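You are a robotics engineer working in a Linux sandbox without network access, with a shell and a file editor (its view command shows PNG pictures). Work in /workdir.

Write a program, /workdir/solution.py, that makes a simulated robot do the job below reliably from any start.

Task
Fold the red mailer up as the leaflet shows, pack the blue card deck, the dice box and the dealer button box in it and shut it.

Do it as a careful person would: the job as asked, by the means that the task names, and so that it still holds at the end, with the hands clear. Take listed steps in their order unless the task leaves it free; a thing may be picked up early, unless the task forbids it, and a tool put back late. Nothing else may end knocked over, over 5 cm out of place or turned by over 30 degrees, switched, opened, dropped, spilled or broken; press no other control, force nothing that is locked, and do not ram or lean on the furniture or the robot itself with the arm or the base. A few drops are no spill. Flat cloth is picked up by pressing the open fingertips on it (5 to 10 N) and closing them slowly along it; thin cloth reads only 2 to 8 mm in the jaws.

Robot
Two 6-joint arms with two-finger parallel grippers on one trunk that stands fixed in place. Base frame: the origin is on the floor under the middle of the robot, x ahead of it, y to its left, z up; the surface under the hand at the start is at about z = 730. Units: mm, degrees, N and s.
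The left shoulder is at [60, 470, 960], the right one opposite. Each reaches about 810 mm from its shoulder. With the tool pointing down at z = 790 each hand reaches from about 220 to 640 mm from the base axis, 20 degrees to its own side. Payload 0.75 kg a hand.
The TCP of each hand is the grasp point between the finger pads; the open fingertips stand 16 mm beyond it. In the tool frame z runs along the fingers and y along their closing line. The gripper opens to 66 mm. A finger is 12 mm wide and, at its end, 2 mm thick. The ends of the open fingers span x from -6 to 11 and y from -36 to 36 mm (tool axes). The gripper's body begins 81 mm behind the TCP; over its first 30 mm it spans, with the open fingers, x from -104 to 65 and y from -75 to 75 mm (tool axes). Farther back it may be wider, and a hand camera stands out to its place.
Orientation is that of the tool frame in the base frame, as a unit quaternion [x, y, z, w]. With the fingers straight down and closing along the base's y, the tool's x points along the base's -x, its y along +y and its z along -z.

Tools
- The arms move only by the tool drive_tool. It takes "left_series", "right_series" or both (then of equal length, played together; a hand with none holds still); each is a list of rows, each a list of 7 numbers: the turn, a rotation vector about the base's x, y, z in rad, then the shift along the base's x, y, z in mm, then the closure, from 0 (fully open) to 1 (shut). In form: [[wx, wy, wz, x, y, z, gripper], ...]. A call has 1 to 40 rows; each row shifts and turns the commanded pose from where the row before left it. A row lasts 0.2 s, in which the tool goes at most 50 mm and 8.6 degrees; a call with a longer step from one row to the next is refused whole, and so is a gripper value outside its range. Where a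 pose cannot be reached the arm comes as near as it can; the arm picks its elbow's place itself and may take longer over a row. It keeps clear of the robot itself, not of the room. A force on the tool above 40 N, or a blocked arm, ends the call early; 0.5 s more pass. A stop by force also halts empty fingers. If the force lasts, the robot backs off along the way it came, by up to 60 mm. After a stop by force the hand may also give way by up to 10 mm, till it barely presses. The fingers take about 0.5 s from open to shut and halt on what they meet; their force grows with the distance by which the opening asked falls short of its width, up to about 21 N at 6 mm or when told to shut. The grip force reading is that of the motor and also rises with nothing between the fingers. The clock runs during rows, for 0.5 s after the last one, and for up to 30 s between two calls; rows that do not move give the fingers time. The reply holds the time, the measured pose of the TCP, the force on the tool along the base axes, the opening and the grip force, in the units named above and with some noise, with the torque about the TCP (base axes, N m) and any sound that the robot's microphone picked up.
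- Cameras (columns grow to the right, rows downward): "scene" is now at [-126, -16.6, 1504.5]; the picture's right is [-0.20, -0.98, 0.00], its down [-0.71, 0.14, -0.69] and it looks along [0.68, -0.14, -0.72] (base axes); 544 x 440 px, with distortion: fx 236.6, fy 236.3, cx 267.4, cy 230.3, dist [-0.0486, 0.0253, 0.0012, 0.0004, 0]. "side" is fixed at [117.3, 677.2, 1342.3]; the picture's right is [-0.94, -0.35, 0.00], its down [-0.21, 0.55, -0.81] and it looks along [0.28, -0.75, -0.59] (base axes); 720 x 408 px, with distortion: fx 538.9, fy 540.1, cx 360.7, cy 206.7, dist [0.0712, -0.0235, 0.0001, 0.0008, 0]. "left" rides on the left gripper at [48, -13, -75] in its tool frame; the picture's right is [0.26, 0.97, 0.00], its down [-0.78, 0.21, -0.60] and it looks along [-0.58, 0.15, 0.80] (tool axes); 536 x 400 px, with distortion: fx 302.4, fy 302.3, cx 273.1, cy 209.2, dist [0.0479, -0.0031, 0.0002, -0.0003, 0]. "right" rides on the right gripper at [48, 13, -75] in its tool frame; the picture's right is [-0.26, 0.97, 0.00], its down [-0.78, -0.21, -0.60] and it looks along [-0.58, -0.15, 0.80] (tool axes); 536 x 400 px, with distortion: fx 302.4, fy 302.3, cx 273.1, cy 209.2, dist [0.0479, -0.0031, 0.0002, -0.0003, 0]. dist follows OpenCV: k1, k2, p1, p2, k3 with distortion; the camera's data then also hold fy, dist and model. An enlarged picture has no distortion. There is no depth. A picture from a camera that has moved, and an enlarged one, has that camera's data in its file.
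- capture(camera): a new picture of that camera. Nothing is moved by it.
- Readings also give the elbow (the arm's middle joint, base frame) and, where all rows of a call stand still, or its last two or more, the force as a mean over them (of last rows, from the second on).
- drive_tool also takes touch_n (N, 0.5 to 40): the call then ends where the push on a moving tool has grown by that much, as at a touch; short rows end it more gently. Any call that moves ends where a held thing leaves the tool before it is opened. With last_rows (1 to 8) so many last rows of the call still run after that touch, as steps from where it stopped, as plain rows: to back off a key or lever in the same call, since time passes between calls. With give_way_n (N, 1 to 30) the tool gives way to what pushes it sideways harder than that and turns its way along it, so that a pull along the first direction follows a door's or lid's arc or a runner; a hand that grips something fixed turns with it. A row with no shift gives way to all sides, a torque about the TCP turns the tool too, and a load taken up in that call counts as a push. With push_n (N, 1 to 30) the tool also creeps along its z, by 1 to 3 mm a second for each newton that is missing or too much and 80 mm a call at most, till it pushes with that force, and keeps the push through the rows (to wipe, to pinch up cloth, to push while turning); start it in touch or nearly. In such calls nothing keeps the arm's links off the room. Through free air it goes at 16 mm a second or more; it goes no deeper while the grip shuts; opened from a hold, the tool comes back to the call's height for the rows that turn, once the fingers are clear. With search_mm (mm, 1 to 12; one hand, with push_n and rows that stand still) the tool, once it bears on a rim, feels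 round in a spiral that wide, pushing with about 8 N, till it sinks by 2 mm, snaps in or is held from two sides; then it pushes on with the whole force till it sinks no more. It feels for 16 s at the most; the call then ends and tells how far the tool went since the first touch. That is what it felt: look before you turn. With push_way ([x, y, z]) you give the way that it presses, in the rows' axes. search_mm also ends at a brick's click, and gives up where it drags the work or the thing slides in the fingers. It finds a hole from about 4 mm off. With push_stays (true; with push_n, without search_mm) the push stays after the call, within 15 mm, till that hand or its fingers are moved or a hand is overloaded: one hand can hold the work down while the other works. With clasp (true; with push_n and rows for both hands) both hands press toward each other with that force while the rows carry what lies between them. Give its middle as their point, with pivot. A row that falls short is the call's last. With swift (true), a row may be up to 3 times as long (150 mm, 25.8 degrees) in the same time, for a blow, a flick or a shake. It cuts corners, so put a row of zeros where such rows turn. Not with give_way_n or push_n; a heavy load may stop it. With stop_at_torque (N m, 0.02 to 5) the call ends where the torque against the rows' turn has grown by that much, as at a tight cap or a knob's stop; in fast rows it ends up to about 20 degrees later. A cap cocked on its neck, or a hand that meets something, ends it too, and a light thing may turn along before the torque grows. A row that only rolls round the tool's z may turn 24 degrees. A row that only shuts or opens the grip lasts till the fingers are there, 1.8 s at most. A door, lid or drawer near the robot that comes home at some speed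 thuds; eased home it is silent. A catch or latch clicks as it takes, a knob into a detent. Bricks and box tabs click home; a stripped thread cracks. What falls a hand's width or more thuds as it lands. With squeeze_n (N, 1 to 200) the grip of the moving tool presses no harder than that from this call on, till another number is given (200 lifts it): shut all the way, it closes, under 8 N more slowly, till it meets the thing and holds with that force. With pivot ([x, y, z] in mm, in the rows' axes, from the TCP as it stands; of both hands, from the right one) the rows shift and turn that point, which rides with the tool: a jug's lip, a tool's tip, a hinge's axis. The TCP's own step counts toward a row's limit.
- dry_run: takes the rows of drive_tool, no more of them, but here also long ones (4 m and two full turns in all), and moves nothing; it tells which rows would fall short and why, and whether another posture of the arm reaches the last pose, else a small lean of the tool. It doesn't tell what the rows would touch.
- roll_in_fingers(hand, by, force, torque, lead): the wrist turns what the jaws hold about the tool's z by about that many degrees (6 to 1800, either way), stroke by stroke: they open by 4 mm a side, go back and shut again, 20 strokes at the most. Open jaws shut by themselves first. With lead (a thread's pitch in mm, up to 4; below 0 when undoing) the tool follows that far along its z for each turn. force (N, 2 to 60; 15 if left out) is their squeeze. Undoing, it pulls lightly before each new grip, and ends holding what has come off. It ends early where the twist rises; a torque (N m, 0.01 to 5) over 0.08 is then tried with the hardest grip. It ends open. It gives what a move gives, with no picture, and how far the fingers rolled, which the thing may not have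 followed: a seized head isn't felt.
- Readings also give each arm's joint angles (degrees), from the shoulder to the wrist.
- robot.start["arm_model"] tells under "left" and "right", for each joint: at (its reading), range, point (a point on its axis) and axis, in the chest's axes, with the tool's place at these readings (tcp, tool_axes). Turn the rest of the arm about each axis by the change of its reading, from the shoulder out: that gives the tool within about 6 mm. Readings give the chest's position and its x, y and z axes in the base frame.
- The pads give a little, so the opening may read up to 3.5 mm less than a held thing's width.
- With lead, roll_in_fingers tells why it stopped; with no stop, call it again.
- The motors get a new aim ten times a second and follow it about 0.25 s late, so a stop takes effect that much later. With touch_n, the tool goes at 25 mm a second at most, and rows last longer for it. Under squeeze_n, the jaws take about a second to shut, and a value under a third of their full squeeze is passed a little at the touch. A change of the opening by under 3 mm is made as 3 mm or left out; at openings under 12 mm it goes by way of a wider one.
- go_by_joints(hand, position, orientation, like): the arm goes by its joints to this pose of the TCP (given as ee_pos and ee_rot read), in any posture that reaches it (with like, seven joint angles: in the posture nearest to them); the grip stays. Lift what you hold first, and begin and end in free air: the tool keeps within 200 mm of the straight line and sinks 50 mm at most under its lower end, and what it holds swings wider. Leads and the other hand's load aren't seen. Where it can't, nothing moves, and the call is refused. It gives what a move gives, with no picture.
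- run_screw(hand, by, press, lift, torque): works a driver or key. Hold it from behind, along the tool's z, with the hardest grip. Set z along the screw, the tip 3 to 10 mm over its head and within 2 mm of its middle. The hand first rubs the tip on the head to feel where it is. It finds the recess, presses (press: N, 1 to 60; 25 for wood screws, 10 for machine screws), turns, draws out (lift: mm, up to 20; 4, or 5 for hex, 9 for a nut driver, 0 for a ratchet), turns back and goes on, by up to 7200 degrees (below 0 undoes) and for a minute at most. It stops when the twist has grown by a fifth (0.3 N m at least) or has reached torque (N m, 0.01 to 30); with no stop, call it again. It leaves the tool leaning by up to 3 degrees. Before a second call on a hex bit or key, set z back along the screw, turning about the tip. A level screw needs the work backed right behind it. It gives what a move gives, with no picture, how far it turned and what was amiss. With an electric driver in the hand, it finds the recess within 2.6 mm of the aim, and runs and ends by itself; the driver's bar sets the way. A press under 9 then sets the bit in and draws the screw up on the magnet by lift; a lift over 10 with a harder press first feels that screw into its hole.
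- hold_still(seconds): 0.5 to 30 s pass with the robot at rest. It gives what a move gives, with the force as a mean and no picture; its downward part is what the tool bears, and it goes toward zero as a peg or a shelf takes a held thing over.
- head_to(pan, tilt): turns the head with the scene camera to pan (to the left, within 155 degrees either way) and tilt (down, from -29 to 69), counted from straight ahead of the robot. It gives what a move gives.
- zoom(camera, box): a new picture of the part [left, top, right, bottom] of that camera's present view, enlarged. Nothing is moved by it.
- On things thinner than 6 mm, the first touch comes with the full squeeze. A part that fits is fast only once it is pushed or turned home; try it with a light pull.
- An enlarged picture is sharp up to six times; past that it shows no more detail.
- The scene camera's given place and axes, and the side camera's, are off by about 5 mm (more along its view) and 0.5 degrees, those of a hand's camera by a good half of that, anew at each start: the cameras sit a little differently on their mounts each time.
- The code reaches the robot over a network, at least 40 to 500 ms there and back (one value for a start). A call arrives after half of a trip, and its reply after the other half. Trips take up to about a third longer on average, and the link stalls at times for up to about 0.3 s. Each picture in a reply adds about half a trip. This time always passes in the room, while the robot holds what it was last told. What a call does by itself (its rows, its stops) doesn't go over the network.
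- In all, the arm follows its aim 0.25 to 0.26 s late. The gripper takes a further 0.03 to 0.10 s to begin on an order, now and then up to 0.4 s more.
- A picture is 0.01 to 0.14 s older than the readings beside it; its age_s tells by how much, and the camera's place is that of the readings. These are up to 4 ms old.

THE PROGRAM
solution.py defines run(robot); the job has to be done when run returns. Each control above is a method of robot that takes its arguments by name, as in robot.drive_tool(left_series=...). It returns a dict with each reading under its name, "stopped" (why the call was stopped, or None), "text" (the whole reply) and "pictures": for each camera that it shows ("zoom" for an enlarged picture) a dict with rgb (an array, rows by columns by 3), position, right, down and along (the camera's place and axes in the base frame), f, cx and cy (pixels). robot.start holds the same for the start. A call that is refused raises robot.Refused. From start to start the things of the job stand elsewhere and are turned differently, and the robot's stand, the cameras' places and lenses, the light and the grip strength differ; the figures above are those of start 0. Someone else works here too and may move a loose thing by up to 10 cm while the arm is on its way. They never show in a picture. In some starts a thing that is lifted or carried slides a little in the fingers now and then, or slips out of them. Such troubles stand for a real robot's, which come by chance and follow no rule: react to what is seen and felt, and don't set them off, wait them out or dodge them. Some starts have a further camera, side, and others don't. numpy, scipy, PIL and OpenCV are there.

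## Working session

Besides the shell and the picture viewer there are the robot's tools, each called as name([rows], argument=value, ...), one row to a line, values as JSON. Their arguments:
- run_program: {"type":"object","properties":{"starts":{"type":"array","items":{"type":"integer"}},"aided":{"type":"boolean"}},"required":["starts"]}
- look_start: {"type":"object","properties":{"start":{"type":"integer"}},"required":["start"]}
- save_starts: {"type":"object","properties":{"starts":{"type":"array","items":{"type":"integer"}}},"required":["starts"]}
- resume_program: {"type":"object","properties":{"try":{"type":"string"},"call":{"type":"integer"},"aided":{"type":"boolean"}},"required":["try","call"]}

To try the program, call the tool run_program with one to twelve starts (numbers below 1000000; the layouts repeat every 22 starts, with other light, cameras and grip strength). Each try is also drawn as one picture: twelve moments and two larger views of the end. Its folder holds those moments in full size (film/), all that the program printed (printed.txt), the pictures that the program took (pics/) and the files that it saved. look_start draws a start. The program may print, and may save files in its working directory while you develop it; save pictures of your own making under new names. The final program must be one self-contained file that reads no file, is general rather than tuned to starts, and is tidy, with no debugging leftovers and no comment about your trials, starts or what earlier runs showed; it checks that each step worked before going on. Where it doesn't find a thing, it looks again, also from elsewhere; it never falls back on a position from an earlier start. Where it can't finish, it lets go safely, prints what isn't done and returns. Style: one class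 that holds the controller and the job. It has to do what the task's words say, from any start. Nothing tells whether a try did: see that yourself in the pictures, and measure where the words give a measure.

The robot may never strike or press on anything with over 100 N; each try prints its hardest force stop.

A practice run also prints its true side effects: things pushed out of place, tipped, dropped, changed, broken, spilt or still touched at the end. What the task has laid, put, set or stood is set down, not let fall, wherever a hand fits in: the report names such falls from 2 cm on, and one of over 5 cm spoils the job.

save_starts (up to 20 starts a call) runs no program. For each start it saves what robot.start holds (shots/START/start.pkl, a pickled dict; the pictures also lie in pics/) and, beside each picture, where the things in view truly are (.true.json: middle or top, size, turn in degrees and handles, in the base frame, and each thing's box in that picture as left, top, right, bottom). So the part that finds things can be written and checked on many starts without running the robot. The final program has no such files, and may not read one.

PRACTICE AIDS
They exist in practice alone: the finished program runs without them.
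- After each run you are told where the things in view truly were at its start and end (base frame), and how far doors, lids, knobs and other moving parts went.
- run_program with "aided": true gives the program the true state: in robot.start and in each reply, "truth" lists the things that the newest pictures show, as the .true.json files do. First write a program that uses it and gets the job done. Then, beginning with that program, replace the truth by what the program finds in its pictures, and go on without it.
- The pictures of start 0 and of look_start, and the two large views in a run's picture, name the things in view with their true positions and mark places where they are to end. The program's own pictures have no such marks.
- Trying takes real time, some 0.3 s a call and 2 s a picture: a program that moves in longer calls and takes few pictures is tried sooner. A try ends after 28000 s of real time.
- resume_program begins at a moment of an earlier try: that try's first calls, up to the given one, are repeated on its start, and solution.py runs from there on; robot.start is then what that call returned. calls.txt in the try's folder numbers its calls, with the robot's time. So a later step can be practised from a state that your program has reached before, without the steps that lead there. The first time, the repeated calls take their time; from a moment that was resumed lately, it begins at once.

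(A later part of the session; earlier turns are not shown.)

```bash
cd /workdir && cat src/f_walls.py
```

```text
    # ---- Rolling the side walls in

    def side_finger(self, hand, v, w, tilt, grip=0, outer=False, force=0, back=0):
        """The waypoint for the inner or the outer fingertip at this hand's side wall; the tool leans out by `tilt`."""
        s = SIDE[hand]
        roll = rot_x(-s * np.radians(tilt))
        return self.at((-11, s * v, w), roll @ lean(back, 0), roll[:, 1], grip, s if outer else -s, force)

    def side_angles(self, hand, outer, knee):
        top = np.interp(knee, [0, 35, 70, 120, 150, 180], [0, 10, 35, 70, 95, 90])
        return {hand + ' outer': outer, hand + ' top': top, hand + ' inner': knee - top}

    def on_flap(self, hand, outer, knee, out):
        """v and w of the point under the inner wall that lies `out` from its crease."""
        s = SIDE[hand]
        _, v, w = self.spot(hand + ' inner', (0, s * (173 + out), -2.5), self.side_angles(hand, outer, knee))
        return s * v, w

    def nudge_front(self):
        """Pushes the front wall upright, so that its ears lie low enough for the side wall to roll over them."""
        def finger(u, w):
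            return self.at((u, -50, w), lean(8, 90), (0, 1, 0))

        self.move({'right': [finger(-125, 115), finger(-118, 45), finger(-90, 45)]})
        self.move({'right': [finger(-62, 45)]}, speed=6, rest=1)
        self.move({'right': [finger(-85, 55), finger(-85, 115)]})
        self.expect({'front': 85})

    def raise_side(self, hand):
        """Scoops a side flap up to the upright, which creases it to stand at about half of that."""
        s, panel = SIDE[hand], hand + ' inner'
        self.crease_flap(hand, panel, (0, s * 240), {hand + ' top': 17, panel: 31})
        _, edge, low = self.spot(panel, (0, s * 240, -CARD / 2)) * [1, s, 0.5]

        def scoop(v, w, tilt):
            return self.side_finger(hand, v, w, tilt, outer=True)

        self.move({hand: [scoop(edge + 20, low + 75, 30), scoop(edge + 19, low + 32, 50)]})
        self.goto({hand: [scoop(edge + 14, low + 1, 52)]}, 2)
        self.move({hand: [scoop(edge - 20, low, 52)]}, speed=6)
        arc = ((5, 18), (20, 25), (40, 25), (60, 25), (80, 28), (90, 35), (70, 25), (45, 18))
        self.move({hand: [scoop(*self.on_flap(hand, *bend, 45), 58) for bend in arc]}, speed=14)
        self.move({hand: [scoop(225, 85, 60), scoop(260, 80, 62)]}, speed=20)
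        self.expect(self.side_angles(hand, 45, 15))

    def hold_lid(self):
        """The left hand pinches lid and wing, stands the back wall upright and presses the mailer down."""
        def lid(back, bend, v, grip, force=0):
            return self.on('lid', {'back': back, 'lid': bend}, (182, v, 0), (0, -1, 0), (0, 0, -1), grip, force=force)

        back, bend = self.angle('back'), self.angle('lid')
        self.goto({'left': [lid(back, bend, 230, 0), lid(back, bend, 175, 0)]}, 4, spin=8)
        self.move({'left': [lid(back, bend, 72, 0)]}, speed=15)
        self.move({'left': [lid(back, bend, 72, 1)]}, rest=3)
        self.exits['left'] = [lid(91, -9, 72, 1)] + [lid(91, -9, 72, 0.3)] * 3 + [lid(91, -9, 200, 0.3)]
        self.move({'left': [lid(*np.add((back, bend), np.subtract((95, -11), (back, bend)) * t), 72, 1)
                            for t in (0.35, 0.7, 1)] + [lid(95, -11, 72, 1, 18)]}, speed=8, rest=1)
        self.expect({'back': 90, 'lid': -10})

    def hold_right_wall(self):
        def wall(v, w, grip, force=0):
            return self.side_finger('right', v, w, 0, grip, force=force, back=16)

        if not self.hover({'right': [wall(80, 110, 0.55)]}):
            raise InterruptedError
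        self.move({'right': [wall(80, 22, 0.55)]}, speed=12)
        self.exits['right'] = [wall(95, 22, 1)] + [wall(80, 22, 0.55)] * 3 + [wall(80, 100, 0.55)]
        self.move({'right': [wall(95, 22, 1)] * 4 + [wall(95, 21, 1, 16)]}, rest=1)

    def bend_knee(self, hand):
        """The inner finger rolls the inner wall down into the box while the outer finger backs the outer wall.

        A second push, close to the crease, bends the wall's top as well."""
        def roll(knee, out, tilt, back=16, firm=False):
            v, w = self.on_flap(hand, 90, knee, out)
            grip = max(0, 1 - (100.5 - v) / np.cos(np.radians(tilt)) / OPENING)
            force = np.array([0, -2 * SIDE[hand], -130 / (out + 5) * np.sin(np.radians(knee))]) * firm
            return self.side_finger(hand, v, w, tilt, grip, force=force, back=back)

        self.exits[hand] = [self.side_finger(hand, 80, 130, 10, 0.3, back=10)]
        self.move({hand: [self.side_finger(hand, 225, 100, 62)]}, speed=20)
        self.move({hand: [self.side_finger(hand, *self.on_flap(hand, *key), 61)
                          for key in ((40, 15, 32), (55, 20, 29), (72, 25, 27), (90, 30, 25))]}, speed=12)
        self.move({hand: [roll(45, 27, 54, 0), roll(60, 29, 47, 1), roll(75, 32, 38, 3), roll(90, 35, 28, 7),
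                          roll(105, 39, 21, 12), roll(118, 42, 16)]}, speed=4)
        self.move({hand: [roll(103, 40, 22), roll(94, 29, 29), roll(94, 18, 32)]}, speed=4)
        self.move({hand: [roll(*key, firm=True) for key in ((107, 19, 29), (121, 21, 22), (135, 24, 13), (150, 27, 3))]},
                  speed=3, spin=3)
        if self.miss(hand)[2] > 15:
            raise InterruptedError

    def latch_side(self, hand):
        """Pinches the doubled wall shut, then strokes it down till its tabs click into the floor, and presses it home."""
        def inner(v, w, grip, force=0, tilt=-2):
            return self.side_finger(hand, v, w, tilt, grip, force=force, back=16)

        self.move({hand: [inner(74, 44, 0.6, tilt=0), inner(62, 30, 0.4), inner(60, 10, 0.38)]}, speed=6, rest=1)
        self.exits[hand] = [inner(78, 24, 0.55)] * 3 + [inner(78, 95, 0.55)]
        for _ in range(3):
            self.move({hand: [inner(94, 11, 1)]}, rest=4)
            if self.width(hand) < 11:
                break
            self.move({hand: [inner(78, 10, 0.62)]}, rest=1)
        for squeeze in (12, 15, 17):
            if self.clicks:
                break
            self.move({hand: [inner(85, 12, 0.7), inner(85, 36, 0.7)]}, speed=6, rest=1, squeeze_n=200)
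            self.move({hand: [inner(94, 36, 1)]}, rest=5, squeeze_n=16)
            self.move({hand: [inner(94, w, 1, 1.7 * squeeze) for w in (33, 22)]}, speed=1.5, squeeze_n=squeeze)
        self.move({hand: [inner(94, 24, 1), inner(83, 24, 0.65)]}, rest=1, squeeze_n=200)
        self.move({hand: [inner(83, 88, 0.65, tilt=0)]}, speed=12)
        self.exits[hand] = [inner(92.5, 95, 1, tilt=0)]
        self.goto({hand: [inner(92.5, 88, 1, tilt=0)]}, 1.5)
        for force in (22, 26, 28):
            self.move({hand: [inner(92.5, 80, 1, tilt=0), inner(92.5, 73, 1, tilt=0), inner(92.5, 72, 1, force, tilt=0)]},
                      speed=4, rest=2)
            if self.clicks > 1:
                break
        self.expect({hand + ' outer': 90, hand + ' top': 87, hand + ' inner': 93, 'front': 90,
                     hand + ' front ear': 90, hand + ' back ear': 90})

    def roll_side(self, hand):
        """Rolls a side wall over its two ears and locks it in the floor."""
        self.look({hand + ' outer': (0, 95), hand + ' inner': (0, 110)})
        if self.angle(hand + ' outer') > 80:
            self.expect({hand + ' outer': 90, hand + ' top': 87, hand + ' inner': 93, 'front': 89, 'back': 89,
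                         hand + ' front ear': 90, hand + ' back ear': 90}, 0.05)
            return True
        if not self.is_at(SQUARE):
            self.carry_box(SQUARE)
            return False
        self.clicks = 0
        if hand == 'right':
            self.pin_floor('left')
            self.nudge_front()
        else:
            self.hold_right_wall()
        if self.angle(hand + ' outer') < 25:
            self.raise_side(hand)
        if hand == 'right':
            self.release('left')
            self.look({'back': (45, 95)})
            self.hold_lid()
        self.look({hand + ' outer': (0, 95)})
        if self.angle(hand + ' outer') >= 25:
            self.bend_knee(hand)
            self.latch_side(hand)
        self.release(hand)
        self.release(OTHER[hand])
        return False

    # ---- Packing

    def seen_in_box(self, name):
        """How far a thing in the mailer lies from its berth: along u, along v and in degrees; None if it isn't seen there."""
        top = BERTHS[name][2] + THINGS[name][2]
        place = match_thing(self.mailer_view(), name, self.point((0, 0, top)), 65)
        if place is not None:
            u, v, _ = self.local(np.r_[place[:2], 0])
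            if abs(u) < 50 and abs(v) < 80:
                return np.array([u - BERTHS[name][0], v - BERTHS[name][1], wrap(place[2] - self.state[2], symmetry(name))])

    def berth_pose(self, u, v, w, grip=1, force=0):
        return self.at((u, v, w), lean(self.slant, 0), (0, 1, 0), grip, force=force)

    def lay_in(self, name, hand, ahead):
        """From over its berth, sets down a held thing that is gripped `ahead` of its middle."""
        (u, v, rest), wide = np.add(BERTHS[name], (ahead, 0, 0)), max(0, 1 - (THINGS[name][1] + 10) / OPENING)
        self.exits[hand] = [self.berth_pose(u, v, rest + 4, grip) for grip in (1, wide, wide, wide)]
        self.exits[hand] += [self.berth_pose(*place, wide) for place in
                             ((u - 2, v, rest + 35), (-6, v, 105), (-20, SIDE[hand] * 200, 130))]
        self.carry(name, hand, [self.berth_pose(u, v, rest + 25)], 1.5, 10)
        self.move({hand: [self.berth_pose(u, v, rest + 4), self.berth_pose(u, v, rest + 3, 1, 3)]}, speed=5, rest=1)

    def bring_in(self, name):
        """Picks a thing up, lifts it over the side wall, and looks how it sits in the fingers before setting it down."""
        hand = 'left' if self.find_thing(name)[1] > 0 else 'right'
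        s, v = SIDE[hand], BERTHS[name][1]
        if self.pick(name, hand):
            self.exits[hand] = [self.berth_pose(-8, s * 195, *step) for step in ((95, 1), (4, 1), (4, 0), (4, 0), (4, 0), (60, 0))]
            p, R = self.aim[hand]
            self.carry(name, hand, [(p + 12 * UP, R, 1, 0), self.berth_pose(40, s * 250, 32), self.berth_pose(-8, s * 195, 32)])
            self.look()
            self.carry(name, hand, [self.berth_pose(-10, s * 190, 95)])
            self.carry(name, hand, [self.berth_pose(-4, v, 95)], 2)
            tip = self.point(self.tip(hand))
            seen = match_thing(self.capture(hand), name, tip + UP * (THINGS[name][2] - 4), 20)
            ahead = 0 if seen is None else np.clip(self.tip(hand)[0] - self.local(np.r_[seen[:2], 0])[0], -8, 10)
            self.carry(name, hand, [self.berth_pose(ahead - 4, v, 95)], 3)
            self.lay_in(name, hand, ahead)
        self.release(hand)

    def shift_in_box(self, name, off):
        """Takes up a thing that lies off its berth and sets it down anew."""
        hand, (u, v, rest) = 'left' if BERTHS[name][1] > 0 else 'right', np.add(BERTHS[name], (*off[:2], 0))
        place, wide = np.r_[self.point((0, v, 0))[:2], self.state[2] + off[2]], max(0, 1 - (THINGS[name][1] + 12) / OPENING)
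        self.goto({hand: [self.berth_pose(-20, SIDE[hand] * 200, 130, wide), self.berth_pose(-6, v, 105, wide)]})
        self.exits[hand] = [self.berth_pose(-6, v, 105, wide)]
        if self.grasp(name, hand, place, rest, wide):
            self.lay_in(name, hand, np.clip(-u, -8, 10))
        else:
            self.exits[hand].append(self.berth_pose(-6, v, 105, wide))
        self.release(hand)

    def pack(self, name):
        """Sets a thing down in the mailer, clear of where the wings and the tuck flap go."""
        self.look()
        self.slant, off = 21, self.seen_in_box(name)
        if off is not None:
            reach = np.abs(rot_z(np.radians(off[2]))[:2, :2]) @ THINGS[name][:2] / 2
            if reach[0] - off[0] < 51 and abs(off[1]) < 12 or self.attempt > 5:
                return True
        if not self.is_at(SQUARE):
            self.carry_box(SQUARE)
        elif off is None:
            self.bring_in(name)
        else:
            self.shift_in_box(name, off)
        return False

    # ---- Shutting the lid

    def hold_front(self, hand):
        """Pinches the front wall and presses the mailer down."""
        s = SIDE[hand]

        def wall(w, grip, force=0, u=-59, v=0):
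            return self.at((u, v, w), lean(22, -90 * s), (-s, 0, 0), grip, force=force)

        if not self.hover({hand: [wall(115, 0.55, u=-70, v=200 * s), wall(105, 0.55)]}):
            raise InterruptedError
        self.move({hand: [wall(42, 0.55)]}, speed=12)
        self.exits[hand] = [wall(42, 1)] + [wall(42, 0.55)] * 3 + [wall(100, 0.55), wall(115, 0.55, u=-70, v=200 * s)]
        self.move({hand: [wall(42, 1)] * 4 + [wall(41, 1, 20)]}, rest=1)

    def fold_tuck(self):
        """The right hand pinches the tuck flap from the side and rolls it far over."""
        start, bend = self.angle('tuck'), self.angle('lid')

        def tuck(angle, v, grip):
            return self.on('tuck', {'lid': bend, 'tuck': angle}, (281.5, -v, 0), (0, 1, 0), (0, 0, -1), grip)

        self.goto({'right': [tuck(start, 200, 0.2), tuck(start, 110, 0.2)]}, 4, spin=8)
        self.move({'right': [tuck(start, 61, 0.2)]}, speed=15)
        self.move({'right': [tuck(start, 61, 1)]}, rest=3)
        self.exits['right'] = [tuck(62, 61, 0.5)] * 3 + [tuck(62, 200, 0.5)]
        self.move({'right': [tuck(angle, 61, 1) for angle in (*np.linspace(start, 120, 7), 120, 100, 80, 62)]}, speed=8)
        self.release('right')
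        self.expect({'tuck': 61})

    def fold_wing(self, hand):
        """Pushes a wing round with one finger and pinches it flat on the lid."""
        s, bend = SIDE[hand], self.angle('lid')

        def finger(v, off, grip=0, along=55, front=True, give=0):
            return self.on('lid', {'lid': bend + give}, (127 + along, s * v, off), (0, -s, 0), (0, 0, -s), grip, -s * front)

        path = []
        for angle in (0, 20, 40, 60, 80, 100, 120, 140, 155):
            v, off, _ = rot_z(np.radians(angle)) @ (np.interp(angle, [0, 90, 155], [43, 38, 30]), -2.5, 0)
            path.append(finger(87 + v, off, along=np.interp(angle, [0, 100], [46, 55]),
                               give=np.interp(angle, [0, 20, 60, 100, 150], [0, 7, 5, 0, -6])))
        self.goto({hand: [finger(210, -22, along=50), finger(130, -20, along=46)]}, 4, spin=8)
        self.move({hand: path}, speed=8)
        self.exits[hand] = [finger(63, 2, front=False)] * 4 + [finger(200, 2, front=False)]
        self.move({hand: [finger(63, 2, 1)]}, rest=4)
        self.release(hand)
        self.expect({hand + ' wing': 93})

    def fold_flaps(self):
        """Folds the tuck flap and both wings of the lid in."""
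        self.look({'lid': (-30, 20), 'tuck': (0, 90), 'left wing': (0, 110), 'right wing': (0, 110)})
        tuck, right, left = self.angle('tuck') < 48, self.angle('right wing') < 80, self.angle('left wing') < 80
        if not (tuck or right or left):
            return True
        if not self.is_at(SQUARE):
            self.carry_box(SQUARE)
        elif tuck or right:
            self.hold_front('left')
            if tuck:
                self.fold_tuck()
                self.look({'lid': (-30, 20)})
            if right:
                self.fold_wing('right')
            self.release('left')
        else:
            self.hold_front('right')
            self.fold_wing('left')
            self.release('right')
        return False

    def look_at_lid(self):
        """Looks at the lid from the side as well, since from the head a half open lid looks shut."""
        self.move({'right': [self.at((55, -250, 205), (0.34, 0.93, -0.25), (0.76, -0.37, -0.54), 0)]}, speed=30, spin=8, rest=2)
        self.look({'lid': (-30, 95), 'tuck': (30, 100)}, ['right'])

    def lid_grip(self, angle, grip=1, v=58, off=2, load=False):
        """The waypoint for the right hand round lid and wing; with `load` it bears the crease and keeps the box down."""
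        force = load * 3.8 / np.sin(np.radians(max(angle, 20)))
        return self.on('lid', {'lid': angle}, (199, -v, off), (-0.47, 1, 0), (0, 0, -1), grip, force=force)

    def lower_lid(self):
        """The right hand pinches the lid and rolls it to where the tuck flap can still swing over the front wall."""
        start = self.angle('lid')
        wide = 0 if start < 35 else 0.35
        if start < 5:
            self.hold_front('left')
        self.goto({'right': [self.lid_grip(start, wide, v) for v in (240, 130)]}, spin=8)
        self.move({'right': [self.lid_grip(start, wide)]}, speed=8)
        self.exits['right'] = [self.lid_grip(start, wide)] * 3 + [self.lid_grip(start, wide, 200)]
        self.move({'right': [self.lid_grip(start)] * 5 + [self.lid_grip(start + 2, load=True)]})
        if start < 5:
            self.release('left')
        self.exits['right'] = [self.lid_grip(48, 0.6)] * 3 + [self.lid_grip(48, 0.6, 200)]
        self.move({'right': [self.lid_grip(angle, load=True) for angle in np.linspace(start + 2, 48, 6)]}, speed=7, spin=4, rest=1)
        self.expect({'right wing': 172, 'lid': np.degrees(np.arccos((self.tip('right')[2] - 68) / 72))}, 1)

    def tuck_in(self):
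        """The left hand bends the tuck flap in and keeps it there till it has passed behind the front wall."""
        def tuck(lid, angle, out=38, off=0, force=0):
            R, p = fold(self.angles({'lid': lid, 'tuck': angle}))['tuck']
            return self.at(R @ (241.5 + out, -32, -2.5 - off) + p, lean(42, 0), (0, 1, 0), force=R[:, 2] * force)

        lid, start = self.angle('lid'), self.angle('tuck')
        self.goto({'left': [self.at((-135, 30, 145), lean(35, 0), (0, 1, 0)), tuck(lid, start, off=22)]}, 2.5)
        self.move({'left': [tuck(lid, angle, force=angle / 20) for angle in np.linspace(start, 124, 6)]}, speed=6, rest=1)
        keys = ((lid + 5, 124), (60, 123), (66, 120))
        self.move({'right': [self.lid_grip(angle, load=True) for angle, _ in keys],
                   'left': [tuck(*key, force=6) for key in keys]}, speed=3, rest=1)
        self.exits['right'] = [self.lid_grip(66)] + [self.lid_grip(66, 0.75, off=3)] * 3 + [self.lid_grip(66, 0.75, 170, 0)]
        self.move({'left': [tuck(66, 112, 30, 25), tuck(66, 112, -30, 30)]}, speed=10)

    def shut_lid(self):
        """Rolls the lid down, tucks its flap in and presses it shut."""
        def top(angle, off=0, force=0):
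            return self.at(self.spot('lid', (225, 0, -2.5 - off), {'lid': angle}), lean(8, -60), (0, 1, 0), force=force)

        self.look_at_lid()
        self.retire('right')
        if self.angle('lid') > 86:
            return True
        if not self.is_at(SQUARE) and self.angle('lid') < 5:
            self.carry_box(SQUARE)
            return False
        self.lower_lid()
        self.look({'tuck': (30, 100)})
        self.tuck_in()
        self.move({'left': [top(66, 25)]}, speed=10)
        self.move({'left': [top(66, 0, 2)]}, speed=5)
        self.expect({'lid': 80, 'tuck': 80, 'left wing': 93, 'right wing': 95})
        self.move({'right': self.exits.pop('right')}, speed=45)
        self.retire('right')
        self.exits['left'] = [top(90), top(90, 60)]
        self.move({'left': [top(angle, 0, force) for angle, force in ((74, 4), (81, 5), (87, 5), (90, 8), (90, 15))]},
                  speed=4, rest=2)
        self.release('left')
        return False
```

```bash
cd /workdir && cat src/a_head.py
```

```text
"""Folds the red mailer, packs the three things into it and shuts it.

Lengths are in mm, forces in N. The mailer's own axes have their origin under the middle of its floor:
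u runs toward the lid, v to the left and w up. A waypoint is (position, orientation, closure, force).
"""
from functools import partial

import cv2
import numpy as np
from scipy.ndimage import map_coordinates
from scipy.optimize import least_squares
from scipy.spatial.transform import Rotation

SIDE = {'left': 1, 'right': -1}
OTHER = {'left': 'right', 'right': 'left'}
TABLE = 730.0
UP = np.array([0.0, 0.0, 1.0])

# The arm: link lengths, and per joint its friction band, its sag under weight and its give under a push.
UPPER, UPPER_BEND, FORE, HAND = np.hypot(300, 60), np.arctan2(60, 300), 300.0, 199.75
PLAY = np.radians([0.29, 0.63, 0.38, 0.12, 0.12, 0.27])
SAG = np.radians([0, 0.21, 0.15, 1.1, 0.3, 0])
GIVE = 1 / np.array([100.0, 265, 300, 100, 80, 20])
OPENING, TIP = 66.0, 16.0
PLATE_EDGE = [(183, -900, 810), (183, 900, 810), (0, 900, 810), (0, -900, 810)]


def unit(v):
    v = np.asarray(v, float)
    return v / np.linalg.norm(v)


def turn(vector):
    return cv2.Rodrigues(np.asarray(vector, float))[0]


def turn_of(matrix):
    return Rotation.from_matrix(matrix).as_rotvec()


def rot_x(a):
    c, s = np.cos(a), np.sin(a)
    return np.array([[1, 0, 0], [0, c, -s], [0, s, c]])


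def rot_y(a):
    c, s = np.cos(a), np.sin(a)
    return np.array([[c, 0, s], [0, 1, 0], [-s, 0, c]])


def rot_z(a):
    c, s = np.cos(a), np.sin(a)
    return np.array([[c, -s, 0], [s, c, 0], [0, 0, 1]])


def frame(z, y):
    """The tool's orientation with its fingers along z, closing as nearly along y as may be."""
    z = unit(z)
    y = unit(np.asarray(y, float) - z * np.dot(y, z))
    return np.column_stack([np.cross(y, z), y, z])


def lean(tilt, toward):
    """The direction that leans from straight down by `tilt` degrees toward the bearing `toward`."""
    t, a = np.radians([tilt, toward])
    return np.array([np.sin(t) * np.cos(a), np.sin(t) * np.sin(a), -np.cos(t)])


def wrap(angle, period=360):
    return (angle + period / 2) % period - period / 2


def chain(hand, q):
    """The TCP, the tool's orientation, and a point on and the direction of each joint's axis."""
    s = -SIDE[hand]
    shoulder_turn = rot_z(s * q[0])
    fore_turn = shoulder_turn @ rot_y(q[1] + q[2])
    wrist_turn = fore_turn @ rot_z(s * q[3])
    R = wrist_turn @ rot_y(q[4]) @ rot_z(s * q[5])
    shoulder = np.array([60.0, -470.0 * s, 960.0])
    elbow = shoulder + (shoulder_turn @ rot_y(q[1] + UPPER_BEND))[:, 2] * UPPER
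    wrist = elbow + fore_turn[:, 2] * FORE
    axes = [s * UP, shoulder_turn[:, 1], shoulder_turn[:, 1], s * fore_turn[:, 2], wrist_turn[:, 1], s * R[:, 2]]
    return wrist + R[:, 2] * HAND, R, np.array([shoulder, shoulder, elbow, wrist, wrist, wrist]), np.array(axes)


def forward(hand, q):
    return chain(hand, q)[:2]


def inverse(hand, p, R):
    s = -SIDE[hand]
    w = p - R[:, 2] * HAND - [60.0, -470.0 * s, 960.0]
    heading, out = np.arctan2(w[1], w[0]), np.hypot(w[0], w[1])
    bend = np.arccos(np.clip((w @ w - UPPER ** 2 - FORE ** 2) / (2 * UPPER * FORE), -1, 1))
    slant = np.arctan2(out, w[2]) - np.arctan2(FORE * np.sin(bend), UPPER + FORE * np.cos(bend))
    M = (rot_z(heading) @ rot_y(slant + bend)).T @ R
    return np.array([s * heading, slant - UPPER_BEND, bend + UPPER_BEND, s * np.arctan2(M[1, 2], M[0, 2]),
                     np.arccos(np.clip(M[2, 2], -1, 1)), s * np.arctan2(M[2, 1], -M[2, 0])])


def weight_torque(hand, q):
    """The torque (N m) of the arm's own weight at each joint."""
    p, R, at, axes = chain(hand, q)
    torque = np.zeros(6)
    for centre, mass, n in (((at[1] + at[2]) / 2, 0.9, 2), ((at[2] + at[3]) / 2, 0.7, 3),
                            (p + R @ [-15, 0, -110], 0.7, 6)):
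        arm = centre - at[:n]
        torque[:n] += (axes[:n, 0] * arm[:, 1] - axes[:n, 1] * arm[:, 0]) * mass * 9.81e-3
    return torque


def bent(hand, q, errors):
    """The tool's true pose at the joint readings q. Errors: six offsets, six flexes, the shoulder's shift."""
    p, R = forward(hand, q + errors[:6] - errors[6:12] * weight_torque(hand, q))
    return p + errors[12:15], R


def blank_panels():
    """name: (parent, point on the crease, crease axis, outline), all in the flat blank's axes."""
    def both(half):
        return half + [(u, -v) for u, v in half[::-1]]
    panels = {
        'floor': (None, (0, 0), (0, 1), both([(-59, 98), (59, 98)])),
        'front': ('floor', (-59, 0), (0, 1), both([(-115, 0), (-118, 8), (-126.4, 12.5), (-126.4, 95), (-59, 95)])),
        'back': ('floor', (59, 0), (0, -1), both([(59, 95), (127, 95)])),
        'lid': ('back', (127, 0), (0, -1), both([(127, 87), (241.5, 87)])),
        'tuck': ('lid', (241.5, 0), (0, -1), both([(241.5, 82), (283, 82.2), (292.7, 79.3), (300, 72), (303, 62.5)]))}
    ear = [(61.5, 95), (62.5, 146), (67, 150.6), (108.7, 150.6), (122.8, 126), (124, 95)]
    wing = [(128.5, 87), (131.6, 98), (137.4, 110), (146.5, 122), (161.4, 135), (178, 145.8), (213.3, 145.8), (234.6, 87)]
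    for hand, s in SIDE.items():
        for name, parent, crease, outline in (
                ('front ear', 'front', 95, [(-u, v) for u, v in ear]),
                ('back ear', 'back', 95, ear),
                ('wing', 'lid', 87, wing),
                ('outer', 'floor', 98.3, [(-60, 98), (-60, 166.3), (60, 166.3), (60, 98)]),
                ('top', hand + ' outer', 166.3, [(-56, 166.3), (-56, 173.1), (56, 173.1), (56, 166.3)]),
                ('inner', hand + ' top', 173.1, [(-56, 173.1), (-53, 240), (53, 240), (56, 173.1)])):
            panels[hand + ' ' + name] = (parent, (0, s * crease), (s, 0), [(u, s * v) for u, v in outline])
    return panels


PANELS = blank_panels()
CREASES = list(PANELS)[1:]
CARD = 3.0


def fold(angles):
    """Each panel's turn and shift in the mailer's axes, for crease angles in degrees."""
    placed = {}
    for name, (parent, point, axis, _) in PANELS.items():
        R0, p0 = placed[parent] if parent else (np.eye(3), UP * CARD / 2)
        R = turn(np.radians(angles.get(name, 0)) * np.array([*axis, 0.0]))
        point = np.array([*point, 0.0])
        placed[name] = R0 @ R, p0 + R0 @ (point - R @ point)
    return placed


def outline_samples(pitch=4.0):
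    """Short pieces of all outlines: their panel, middle, half length, outward normal and if they show the flutes."""
    pieces = []
    for k, (name, (_, _, _, outline)) in enumerate(PANELS.items()):
        corners = np.array(outline, 'f4')
        sense = np.sign(cv2.contourArea(corners, True))
        for a, b in zip(corners, np.roll(corners, -1, 0)):
            n = int(np.ceil(np.linalg.norm(b - a) / pitch))
            for t in (np.arange(n) + 0.5) / n:
                middle, out = a + (b - a) * t, sense * unit([b[1] - a[1], a[0] - b[0]])
                beyond = tuple(map(float, middle + out))
                crease = any(cv2.pointPolygonTest(np.array(p[3], 'f4'), beyond, False) > 0 for p in PANELS.values())
                pieces.append((k, [*middle, 0], [*(b - a) / n / 2, 0], [*out, 0], not crease and abs(out[0]) > 0.6))
    return [np.array(column) for column in zip(*pieces)]


def panel_tables():
    """A raster of each panel's area in the flat blank, and which creases carry which panel."""
    areas, carried = np.zeros((len(PANELS), 640, 640), 'u1'), np.zeros((len(PANELS), len(CREASES)))
    for k, name in enumerate(PANELS):
        cv2.fillPoly(areas[k], [np.round(np.array(PANELS[name][3]) + 320).astype('i4')], 1)
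        while name != 'floor':
            carried[k, CREASES.index(name)] = 1
            name = PANELS[name][0]
    return areas, carried


EDGE_OF, EDGE_AT, EDGE_HALF, EDGE_OUT, EDGE_FLUTED = outline_samples()
AREAS, CARRIED = panel_tables()


def placed_panels(state):
    """All panels' turns and shifts in the base frame. A state is x, y, heading and the crease angles."""
    M = rot_z(np.radians(state[2]))
    turns, shifts = zip(*fold(dict(zip(CREASES, state[3:]))).values())
    return M @ np.array(turns), np.array(shifts) @ M.T + [state[0], state[1], TABLE]


def project(view, points):
    d = (np.asarray(points, float) - view['place']) @ view['axes'].T
    return view['centre'] + view['f'] * d[..., :2] / np.maximum(d[..., 2:], 5)


def shifted(view, by):
    """The view with its camera shifted by by[:3] and turned by by[3:]."""
    return dict(view, place=view['place'] + by[:3], axes=view['axes'] @ turn(by[3:]).T)


def true_camera(view, errors):
    """A camera's true place and axes. A hand's errors are those of its arm, then of its camera's mount."""
    place, axes = view['given']
    if view['camera'] == 'scene':
        return place + errors[:3], axes @ turn(errors[3:]).T
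    (read_p, read_R), (p, R) = forward(view['camera'], view['joints']), bent(view['camera'], view['joints'], errors)
    return p + R @ (read_R.T @ (place - read_p) + errors[15:18]), axes @ read_R @ turn(errors[18:]).T @ R.T


def overhead(view, middle, size, pitch, angle=0.0):
    """The view redrawn as from straight above: the level plane round `middle` at `pitch` mm a pixel."""
    c, s = np.cos(np.radians(angle)), np.sin(np.radians(angle))
    size = tuple(int(side / pitch) for side in size)
    plan = dict(place=view['place'], axes=np.array([[c, s, 0], [s, -c, 0], [0, 0, -1]]), centre=np.zeros(2),
                f=(view['place'][2] - middle[2]) / pitch)
    plan['centre'] = (np.array(size) - 1) / 2 - project(plan, middle)
    to_plan, to_view = (np.array([[v['f'], 0, v['centre'][0]], [0, v['f'], v['centre'][1]], [0, 0, 1]]) @ v['axes']
                        for v in (plan, view))
    for key in ('rgb', 'card', 'clear'):
        plan[key] = cv2.warpPerspective(view[key], to_plan @ np.linalg.inv(to_view), size)
    return plan


def on_level(view, pixel, z):
    ray = np.array([*(np.asarray(pixel) - view['centre']) / view['f'], 1]) @ view['axes']
    return view['place'] + ray * (z - view['place'][2]) / ray[2]


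def draw_mailer(view, state, fine=2):
    """The card as the view would show it (1 red, 0 not), with its edge pieces and which of them are in sight."""
    turns, shifts = placed_panels(state)
    height, width = view['clear'].shape
    image = np.zeros((height * fine, width * fine), 'u1')

    def pixels(points):
        return np.round((np.clip(project(view, points), -2000, 2000) * fine + (fine - 1) / 2) * 16).astype('i4')

    for R, p, (_, _, _, outline) in zip(turns, shifts, PANELS.values()):
        middle = np.array(outline) @ R[:, :2].T + p
        upper, lower = pixels(middle + R[:, 2] * CARD / 2), pixels(middle - R[:, 2] * CARD / 2)
        rims = np.stack([upper, np.roll(upper, 1, 0), np.roll(lower, 1, 0), lower], 1)
        for polygon in (upper, lower, *rims):
            cv2.fillPoly(image, [polygon], 255, shift=4)
    slit = int(2 * fine * view['f'] / max(80, (shifts[0] - view['place']) @ view['axes'][2]))
    image = cv2.morphologyEx(image, cv2.MORPH_CLOSE, np.ones((2 * slit + 1, 2 * slit + 1), 'u1'))
    at, half, out = (np.einsum('nij,nj->ni', turns[EDGE_OF], v) for v in (EDGE_AT, EDGE_HALF, EDGE_OUT))
    at += shifts[EDGE_OF]
    ray = at - view['place']
    seen = ray @ view['axes'][2] > 30
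    for k, (R, p) in enumerate(zip(turns, shifts)):
        reach = ((p - view['place']) @ R[:, 2]) / (ray @ R[:, 2] + 1e-9)
        hit = np.clip((view['place'] + ray * reach[:, None] - p) @ R[:, :2] + 320.5, 0, 639).astype(int)
        seen &= ~((reach > 0) & ((1 - reach) * np.linalg.norm(ray, axis=1) > 3) & (AREAS[k, hit[:, 1], hit[:, 0]] > 0))
    cut = seen & EDGE_FLUTED & ((ray * out).sum(1) < 0) & (at[:, 2] > TABLE + 6)
    across = turns[EDGE_OF, :, 2] * CARD * 0.4
    corners = np.stack([at + half + across, at - half + across, at - half - across, at + half - across], 1)
    cv2.fillPoly(image, list(pixels(corners[cut])), 80, shift=4)
    return cv2.resize(image, (width, height), interpolation=cv2.INTER_AREA).astype('f4') / 255, at, half, seen


def blur(image, sigma):
    return cv2.GaussianBlur(image, (0, 0), sigma)


def match_edges(view, state, scale, reach):
    """Slides the drawn edges across the picture: the pieces that were found, where, and their normals."""
    drawn, at, half, seen = draw_mailer(view, state)
    pieces = np.nonzero(seen)[0]
    middle = project(view, at[pieces])
    normal = (project(view, at[pieces] + half[pieces]) - middle)[:, ::-1] * [1, -1]
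    normal /= np.linalg.norm(normal, axis=1, keepdims=True) + 1e-9
    n = int(reach / scale * 2)

    def profile(image, count):
        along = middle[:, None] + normal[:, None] * (np.arange(-count, count + 1) * scale / 2)[:, None]
        return map_coordinates(image, [along[..., 1], along[..., 0]], order=1)

    pattern = profile(blur(drawn, 0.8 * scale), 8)
    shown, clear = (np.lib.stride_tricks.sliding_window_view(profile(image, n + 8), 17, axis=1)
                    for image in (blur(view['card'], 0.5 * scale), view['clear']))
    cost = (clear * (shown - pattern[:, None]) ** 2).mean(2) + (1 - clear.mean(2)) * pattern.var(1)[:, None] * 0.8
    rows = np.arange(len(pieces))
    best = (cost + pattern.var(1)[:, None] * 0.3 * np.linspace(-1, 1, 2 * n + 1) ** 2).argmin(1)
    inner = np.clip(best, 1, 2 * n - 1)
    before, here, after = (cost[rows, inner + k] for k in (-1, 0, 1))
    offset = (inner - n + np.clip((before - after) / (2 * (before - 2 * here + after) + 1e-9), -1, 1)) * scale / 2
    centred = np.abs(np.diff(pattern[:, 4:13], axis=1)).sum(1) > 0.3
    usable = centred & (clear[rows, best].min(1) > 0.9) & (clear[:, n, 8] > 0.5)
    found = usable & (best == inner) & (here < 0.7 * pattern.var(1))
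    return pieces[found], (middle + normal * offset[:, None])[found], normal[found], usable.sum()


def edge_misses(view, state, pieces, targets, normals):
    """How far the pieces lie from their matches, and how that changes with the state and with the camera."""
    turns, shifts = placed_panels(state)
    at = np.einsum('nij,nj->ni', turns[EDGE_OF[pieces]], EDGE_AT[pieces]) + shifts[EDGE_OF[pieces]]
    d = (at - view['place']) @ view['axes'].T
    pull = np.c_[normals, -(normals * d[:, :2]).sum(1) / d[:, 2]] * (view['f'] / d[:, 2:]) @ view['axes']
    hinge = np.array([R @ [*p[1], 0] for R, p in zip(turns, PANELS.values())]) + shifts
    axis = np.array([R @ [*p[2], 0] for R, p in zip(turns, PANELS.values())])
    swing = np.einsum('nki,ni->nk', np.cross(axis[1:], at[:, None] - hinge[1:]), pull) * CARRIED[EDGE_OF[pieces]]
    by_state = np.c_[pull[:, :2], np.radians(np.c_[np.cross(at - shifts[0], pull)[:, 2], swing])]
    by_camera = -np.c_[pull, np.cross(at - view['place'], pull)]
    return ((project(view, at) - targets) * normals).sum(1), by_state, by_camera


def fit_mailer(views, state, spread, passes, expected=None):
    """Fits the state, and each camera's error, to the views; `spread` is how far each value may be expected to stray.

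    Gives the state, the cameras' errors, their joint covariance, and the number and share of the edges that fit."""
    n = len(state)
    prior = np.r_[state if expected is None else expected, np.zeros(6 * len(views))]
    stiffness = np.diag(1 / np.concatenate([spread, *(view['spread'] for view in views)]) ** 2)
    x = np.r_[state, prior[n:]]
    for scale, reach in passes:
        matches = [match_edges(shifted(view, x[n + 6 * k:][:6]), x[:n], scale, reach) for k, view in enumerate(views)]
        for width in (reach / 2, reach / 4, reach / 6, reach / 6):
            normal, gradient, good = stiffness.copy(), stiffness @ (x - prior), 0
            for k, (view, match) in enumerate(zip(views, matches)):
                miss, by_state, by_camera = edge_misses(shifted(view, x[n + 6 * k:][:6]), x[:n], *match[:3])
                slope = np.zeros((len(miss), len(x)))
                slope[:, :n], slope[:, n + 6 * k:n + 6 * k + 6] = by_state, by_camera
                weight = 0.4 / scale ** 2 / (1 + (miss / (1.5 * width)) ** 2) ** 2
                normal += slope.T * weight @ slope
                gradient += slope.T @ (weight * miss)
                good += int((np.abs(miss) < 1.5).sum())
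            x = x - np.linalg.solve(normal, gradient)
    return x[:n], x[n:].reshape(-1, 6), np.linalg.inv(normal), good, good / max(1, sum(m[3] for m in matches))


def mismatch(views, state):
    """How much of the views the drawn card gets wrong, in mm² at the mailer."""
    total = 0.0
    for view in views:
        wrong = blur((draw_mailer(view, state, 1)[0] - view['card']) * view['clear'], 1.2) ** 2
        total += wrong.sum() * (np.linalg.norm(view['place'] - [*state[:2], TABLE]) / view['f']) ** 2
    return total


def search_mailer(view, state, headings):
    """The place and heading at which the mailer, folded as in `state`, covers the most card and the least else."""
    plan = overhead(view, np.array([330.0, 0.0, TABLE]), (1100, 1500), 4)
    evidence = (2 * plan['card'] - 1) * plan['clear']
    best = (-np.inf, state)
    for heading in headings:
        trial = np.r_[330.0, 0.0, heading, state[3:]]
        drawn = draw_mailer(plan, trial, 1)[0]
        x, y, w, h = cv2.boundingRect((drawn > 0).astype('u1'))
        _, score, _, (i, j) = cv2.minMaxLoc(cv2.matchTemplate(evidence, drawn[y:y + h, x:x + w], cv2.TM_CCORR))
        if score > best[0]:
            best = score, trial + np.r_[4 * (i - x), -4 * (j - y), np.zeros(len(state) - 2)]
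    return best[1]


def block(x, y, z):
    return np.array([(a, b, c) for a in np.linspace(*x, 3) for b in np.linspace(*y, 3) for c in np.linspace(*z, 3)])


def hand_parts(hand, opening):
    """Convex pieces that hold the gripper, as points in the tool's axes."""
    finger = np.vstack([block((-7, 11), (-1, 3), (TIP, TIP)), block((-27, 27), (-1, 25), (-80, -42))])
    finger[:, 1] += opening / 2
    return [finger, finger * [1, -1, 1], block((-29, 29), (-76, 76), (-102, -76)),
            np.vstack([block((-107, -55), (-24, 24), (-130, -82)), block((-30, 0), (-20, 20), (-150, -100))]),
            np.vstack([block((42, 67), (2, 27), (-97, -70)), block((10, 20), (0, 15), (-110, -95))]) * [1, -SIDE[hand], 1],
            block((-42, 32), (-36, 36), (-225, -100))]


# The things to pack: their size, where each goes in the mailer, and how well a picture must match its top.
THINGS = {'blue card deck': (89, 58, 18), 'dice box': (88, 36, 18), 'dealer button box': (54, 54, 17)}
BERTHS = {'blue card deck': (0, 28, 3), 'dice box': (0, -38, 3), 'dealer button box': (0, 28, 21)}
LIKENESS = {'blue card deck': 0.45, 'dice box': 0.52, 'dealer button box': 0.57}


def symmetry(name):
    return 90 if THINGS[name][0] == THINGS[name][1] else 180


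def slopes(image, floor):
    """The directions in which an image brightens, and those of its edges with the angle doubled; up to 1 long."""
    gy, gx = np.gradient(np.atleast_3d(image), axis=(0, 1))
    steep = gx ** 2 + gy ** 2 + floor ** 2
    k = gx.shape[2] // 2
    return np.dstack([np.dstack([gx[..., k], gy[..., k]]) / np.sqrt(steep[..., k:k + 1]),
                      np.dstack([(gx ** 2 - gy ** 2).sum(2), (2 * gx * gy).sum(2)]) / steep.sum(2)[..., None]])


def thing_top(name, pitch):
    """The slopes of the print on a thing's top and the edges of its outline, its length along the columns."""
    length, width = THINGS[name][:2]
    v, u = ((np.arange(4 * n) - (4 * n - 1) / 2) * pitch / 4 for n in (int(width / pitch) + 6, int(length / pitch) + 6))
    v = v[:, None]

    def box(half_length, half_width, middle=0):
        return (np.abs(u) < half_length) & (np.abs(v - middle) < half_width)

    if name == 'blue card deck':
        bright = box(38.5, 24.5) ^ box(32, 19.5) ^ box(28, 16) ^ box(26, 14.2) ^ (np.hypot(u / 11, v / 10) < 1)
    elif name == 'dice box':
        off = wrap(u, 15.3)
        bright = 0.4 * box(35, 4, -10) + (box(38, 6.7, 6.5) & (np.abs(off) < 6.5) & (np.hypot(off, v - 6.5) > 1.9))
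        bright = 1 - bright
    else:
        bright = (np.hypot(u, v) < 22.8) - 0.4 * box(17.5, 3)
    drawn = [blur(cv2.resize(image.astype('f4'), None, fx=0.25, fy=0.25, interpolation=cv2.INTER_AREA), 0.8)
             for image in (bright, box(length / 2, width / 2))]
    top = np.dstack([slopes(drawn[0], 0.2)[..., :2], 0.7 * slopes(drawn[1], 0.2)[..., 2:]])
    return top / np.linalg.norm(top, axis=2).sum()


def match_top(view, name, middle, span, pitch, angles):
    top, best = thing_top(name, pitch), (-1.0, None)
    sigma = max(0.5, 0.7 * pitch * view['f'] / np.linalg.norm(view['place'] - middle))
    view = dict(view, rgb=np.log(blur(view['rgb'], sigma) + 12))
    for angle in angles:
        plan = overhead(view, middle, np.array(top.shape[1::-1]) * pitch + 2 * span, pitch, angle)
        scores = cv2.matchTemplate(slopes(plan['rgb'], 0.03) * plan['clear'][..., None], top, cv2.TM_CCORR)
        _, score, _, corner = cv2.minMaxLoc(scores)
        if score > best[0]:
            best = score, np.r_[on_level(plan, corner + (np.array(top.shape[1::-1]) - 1) / 2, middle[2])[:2], angle]
    return best


def match_thing(view, name, middle, span):
    """The x, y and bearing of a thing whose top lies within `span` of `middle` and level with it; None if not seen."""
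    _, rough = match_top(view, name, middle, span, 2, range(0, 360, 6))
    angles = rough[2] + np.add.outer((0, 180), np.arange(-6, 7)).ravel()
    score, place = match_top(view, name, np.r_[rough[:2], middle[2]], 20, 1, angles)
    return place if score > LIKENESS[name] else None


# Poses of the left hand from which it looks at the flat blank to find its own errors: place, fingers, closing line.
SURVEY = [((420, 280, 890), (0.34, -0.93, -0.17), (-0.76, -0.37, 0.54)),
          ((400, 130, 890), (-0.66, -0.38, -0.64), (-0.44, 0.89, -0.08)),
          ((280, 30, 905), (0.06, -0.07, -1.0), (-0.17, 0.98, -0.08)),
          ((380, 80, 890), (0.54, 0.45, -0.71), (0.64, -0.77, 0.0)),
          ((440, 100, 925), (0.06, -0.07, -1.0), (0.17, -0.98, 0.08)),
          ((320, 180, 915), (0.0, -0.5, -0.87), (0.77, 0.56, -0.32)),
          ((310, 270, 890), (-0.17, -0.97, -0.17), (-0.56, 0.24, -0.79))]
ARM_SPREAD = np.r_[np.radians([2] * 6), np.radians([0.01, 0.15, 0.15, 0.4, 0.4, 0.4]), 2, 2, 2]
CAMERA_SPREAD = {'hand': np.repeat([2.5, np.radians(0.35)], 3), 'scene': np.repeat([6, np.radians(0.6)], 3)}
FIRST_PASSES = [(6, 48), (4, 28), (2, 12), (1, 6), (1, 4)]
FAR_LIMIT = 606
CROSSWISE, SQUARE = np.array([355.0, -10.0, 89.0]), np.array([358.0, 0.0, 0.0])
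```

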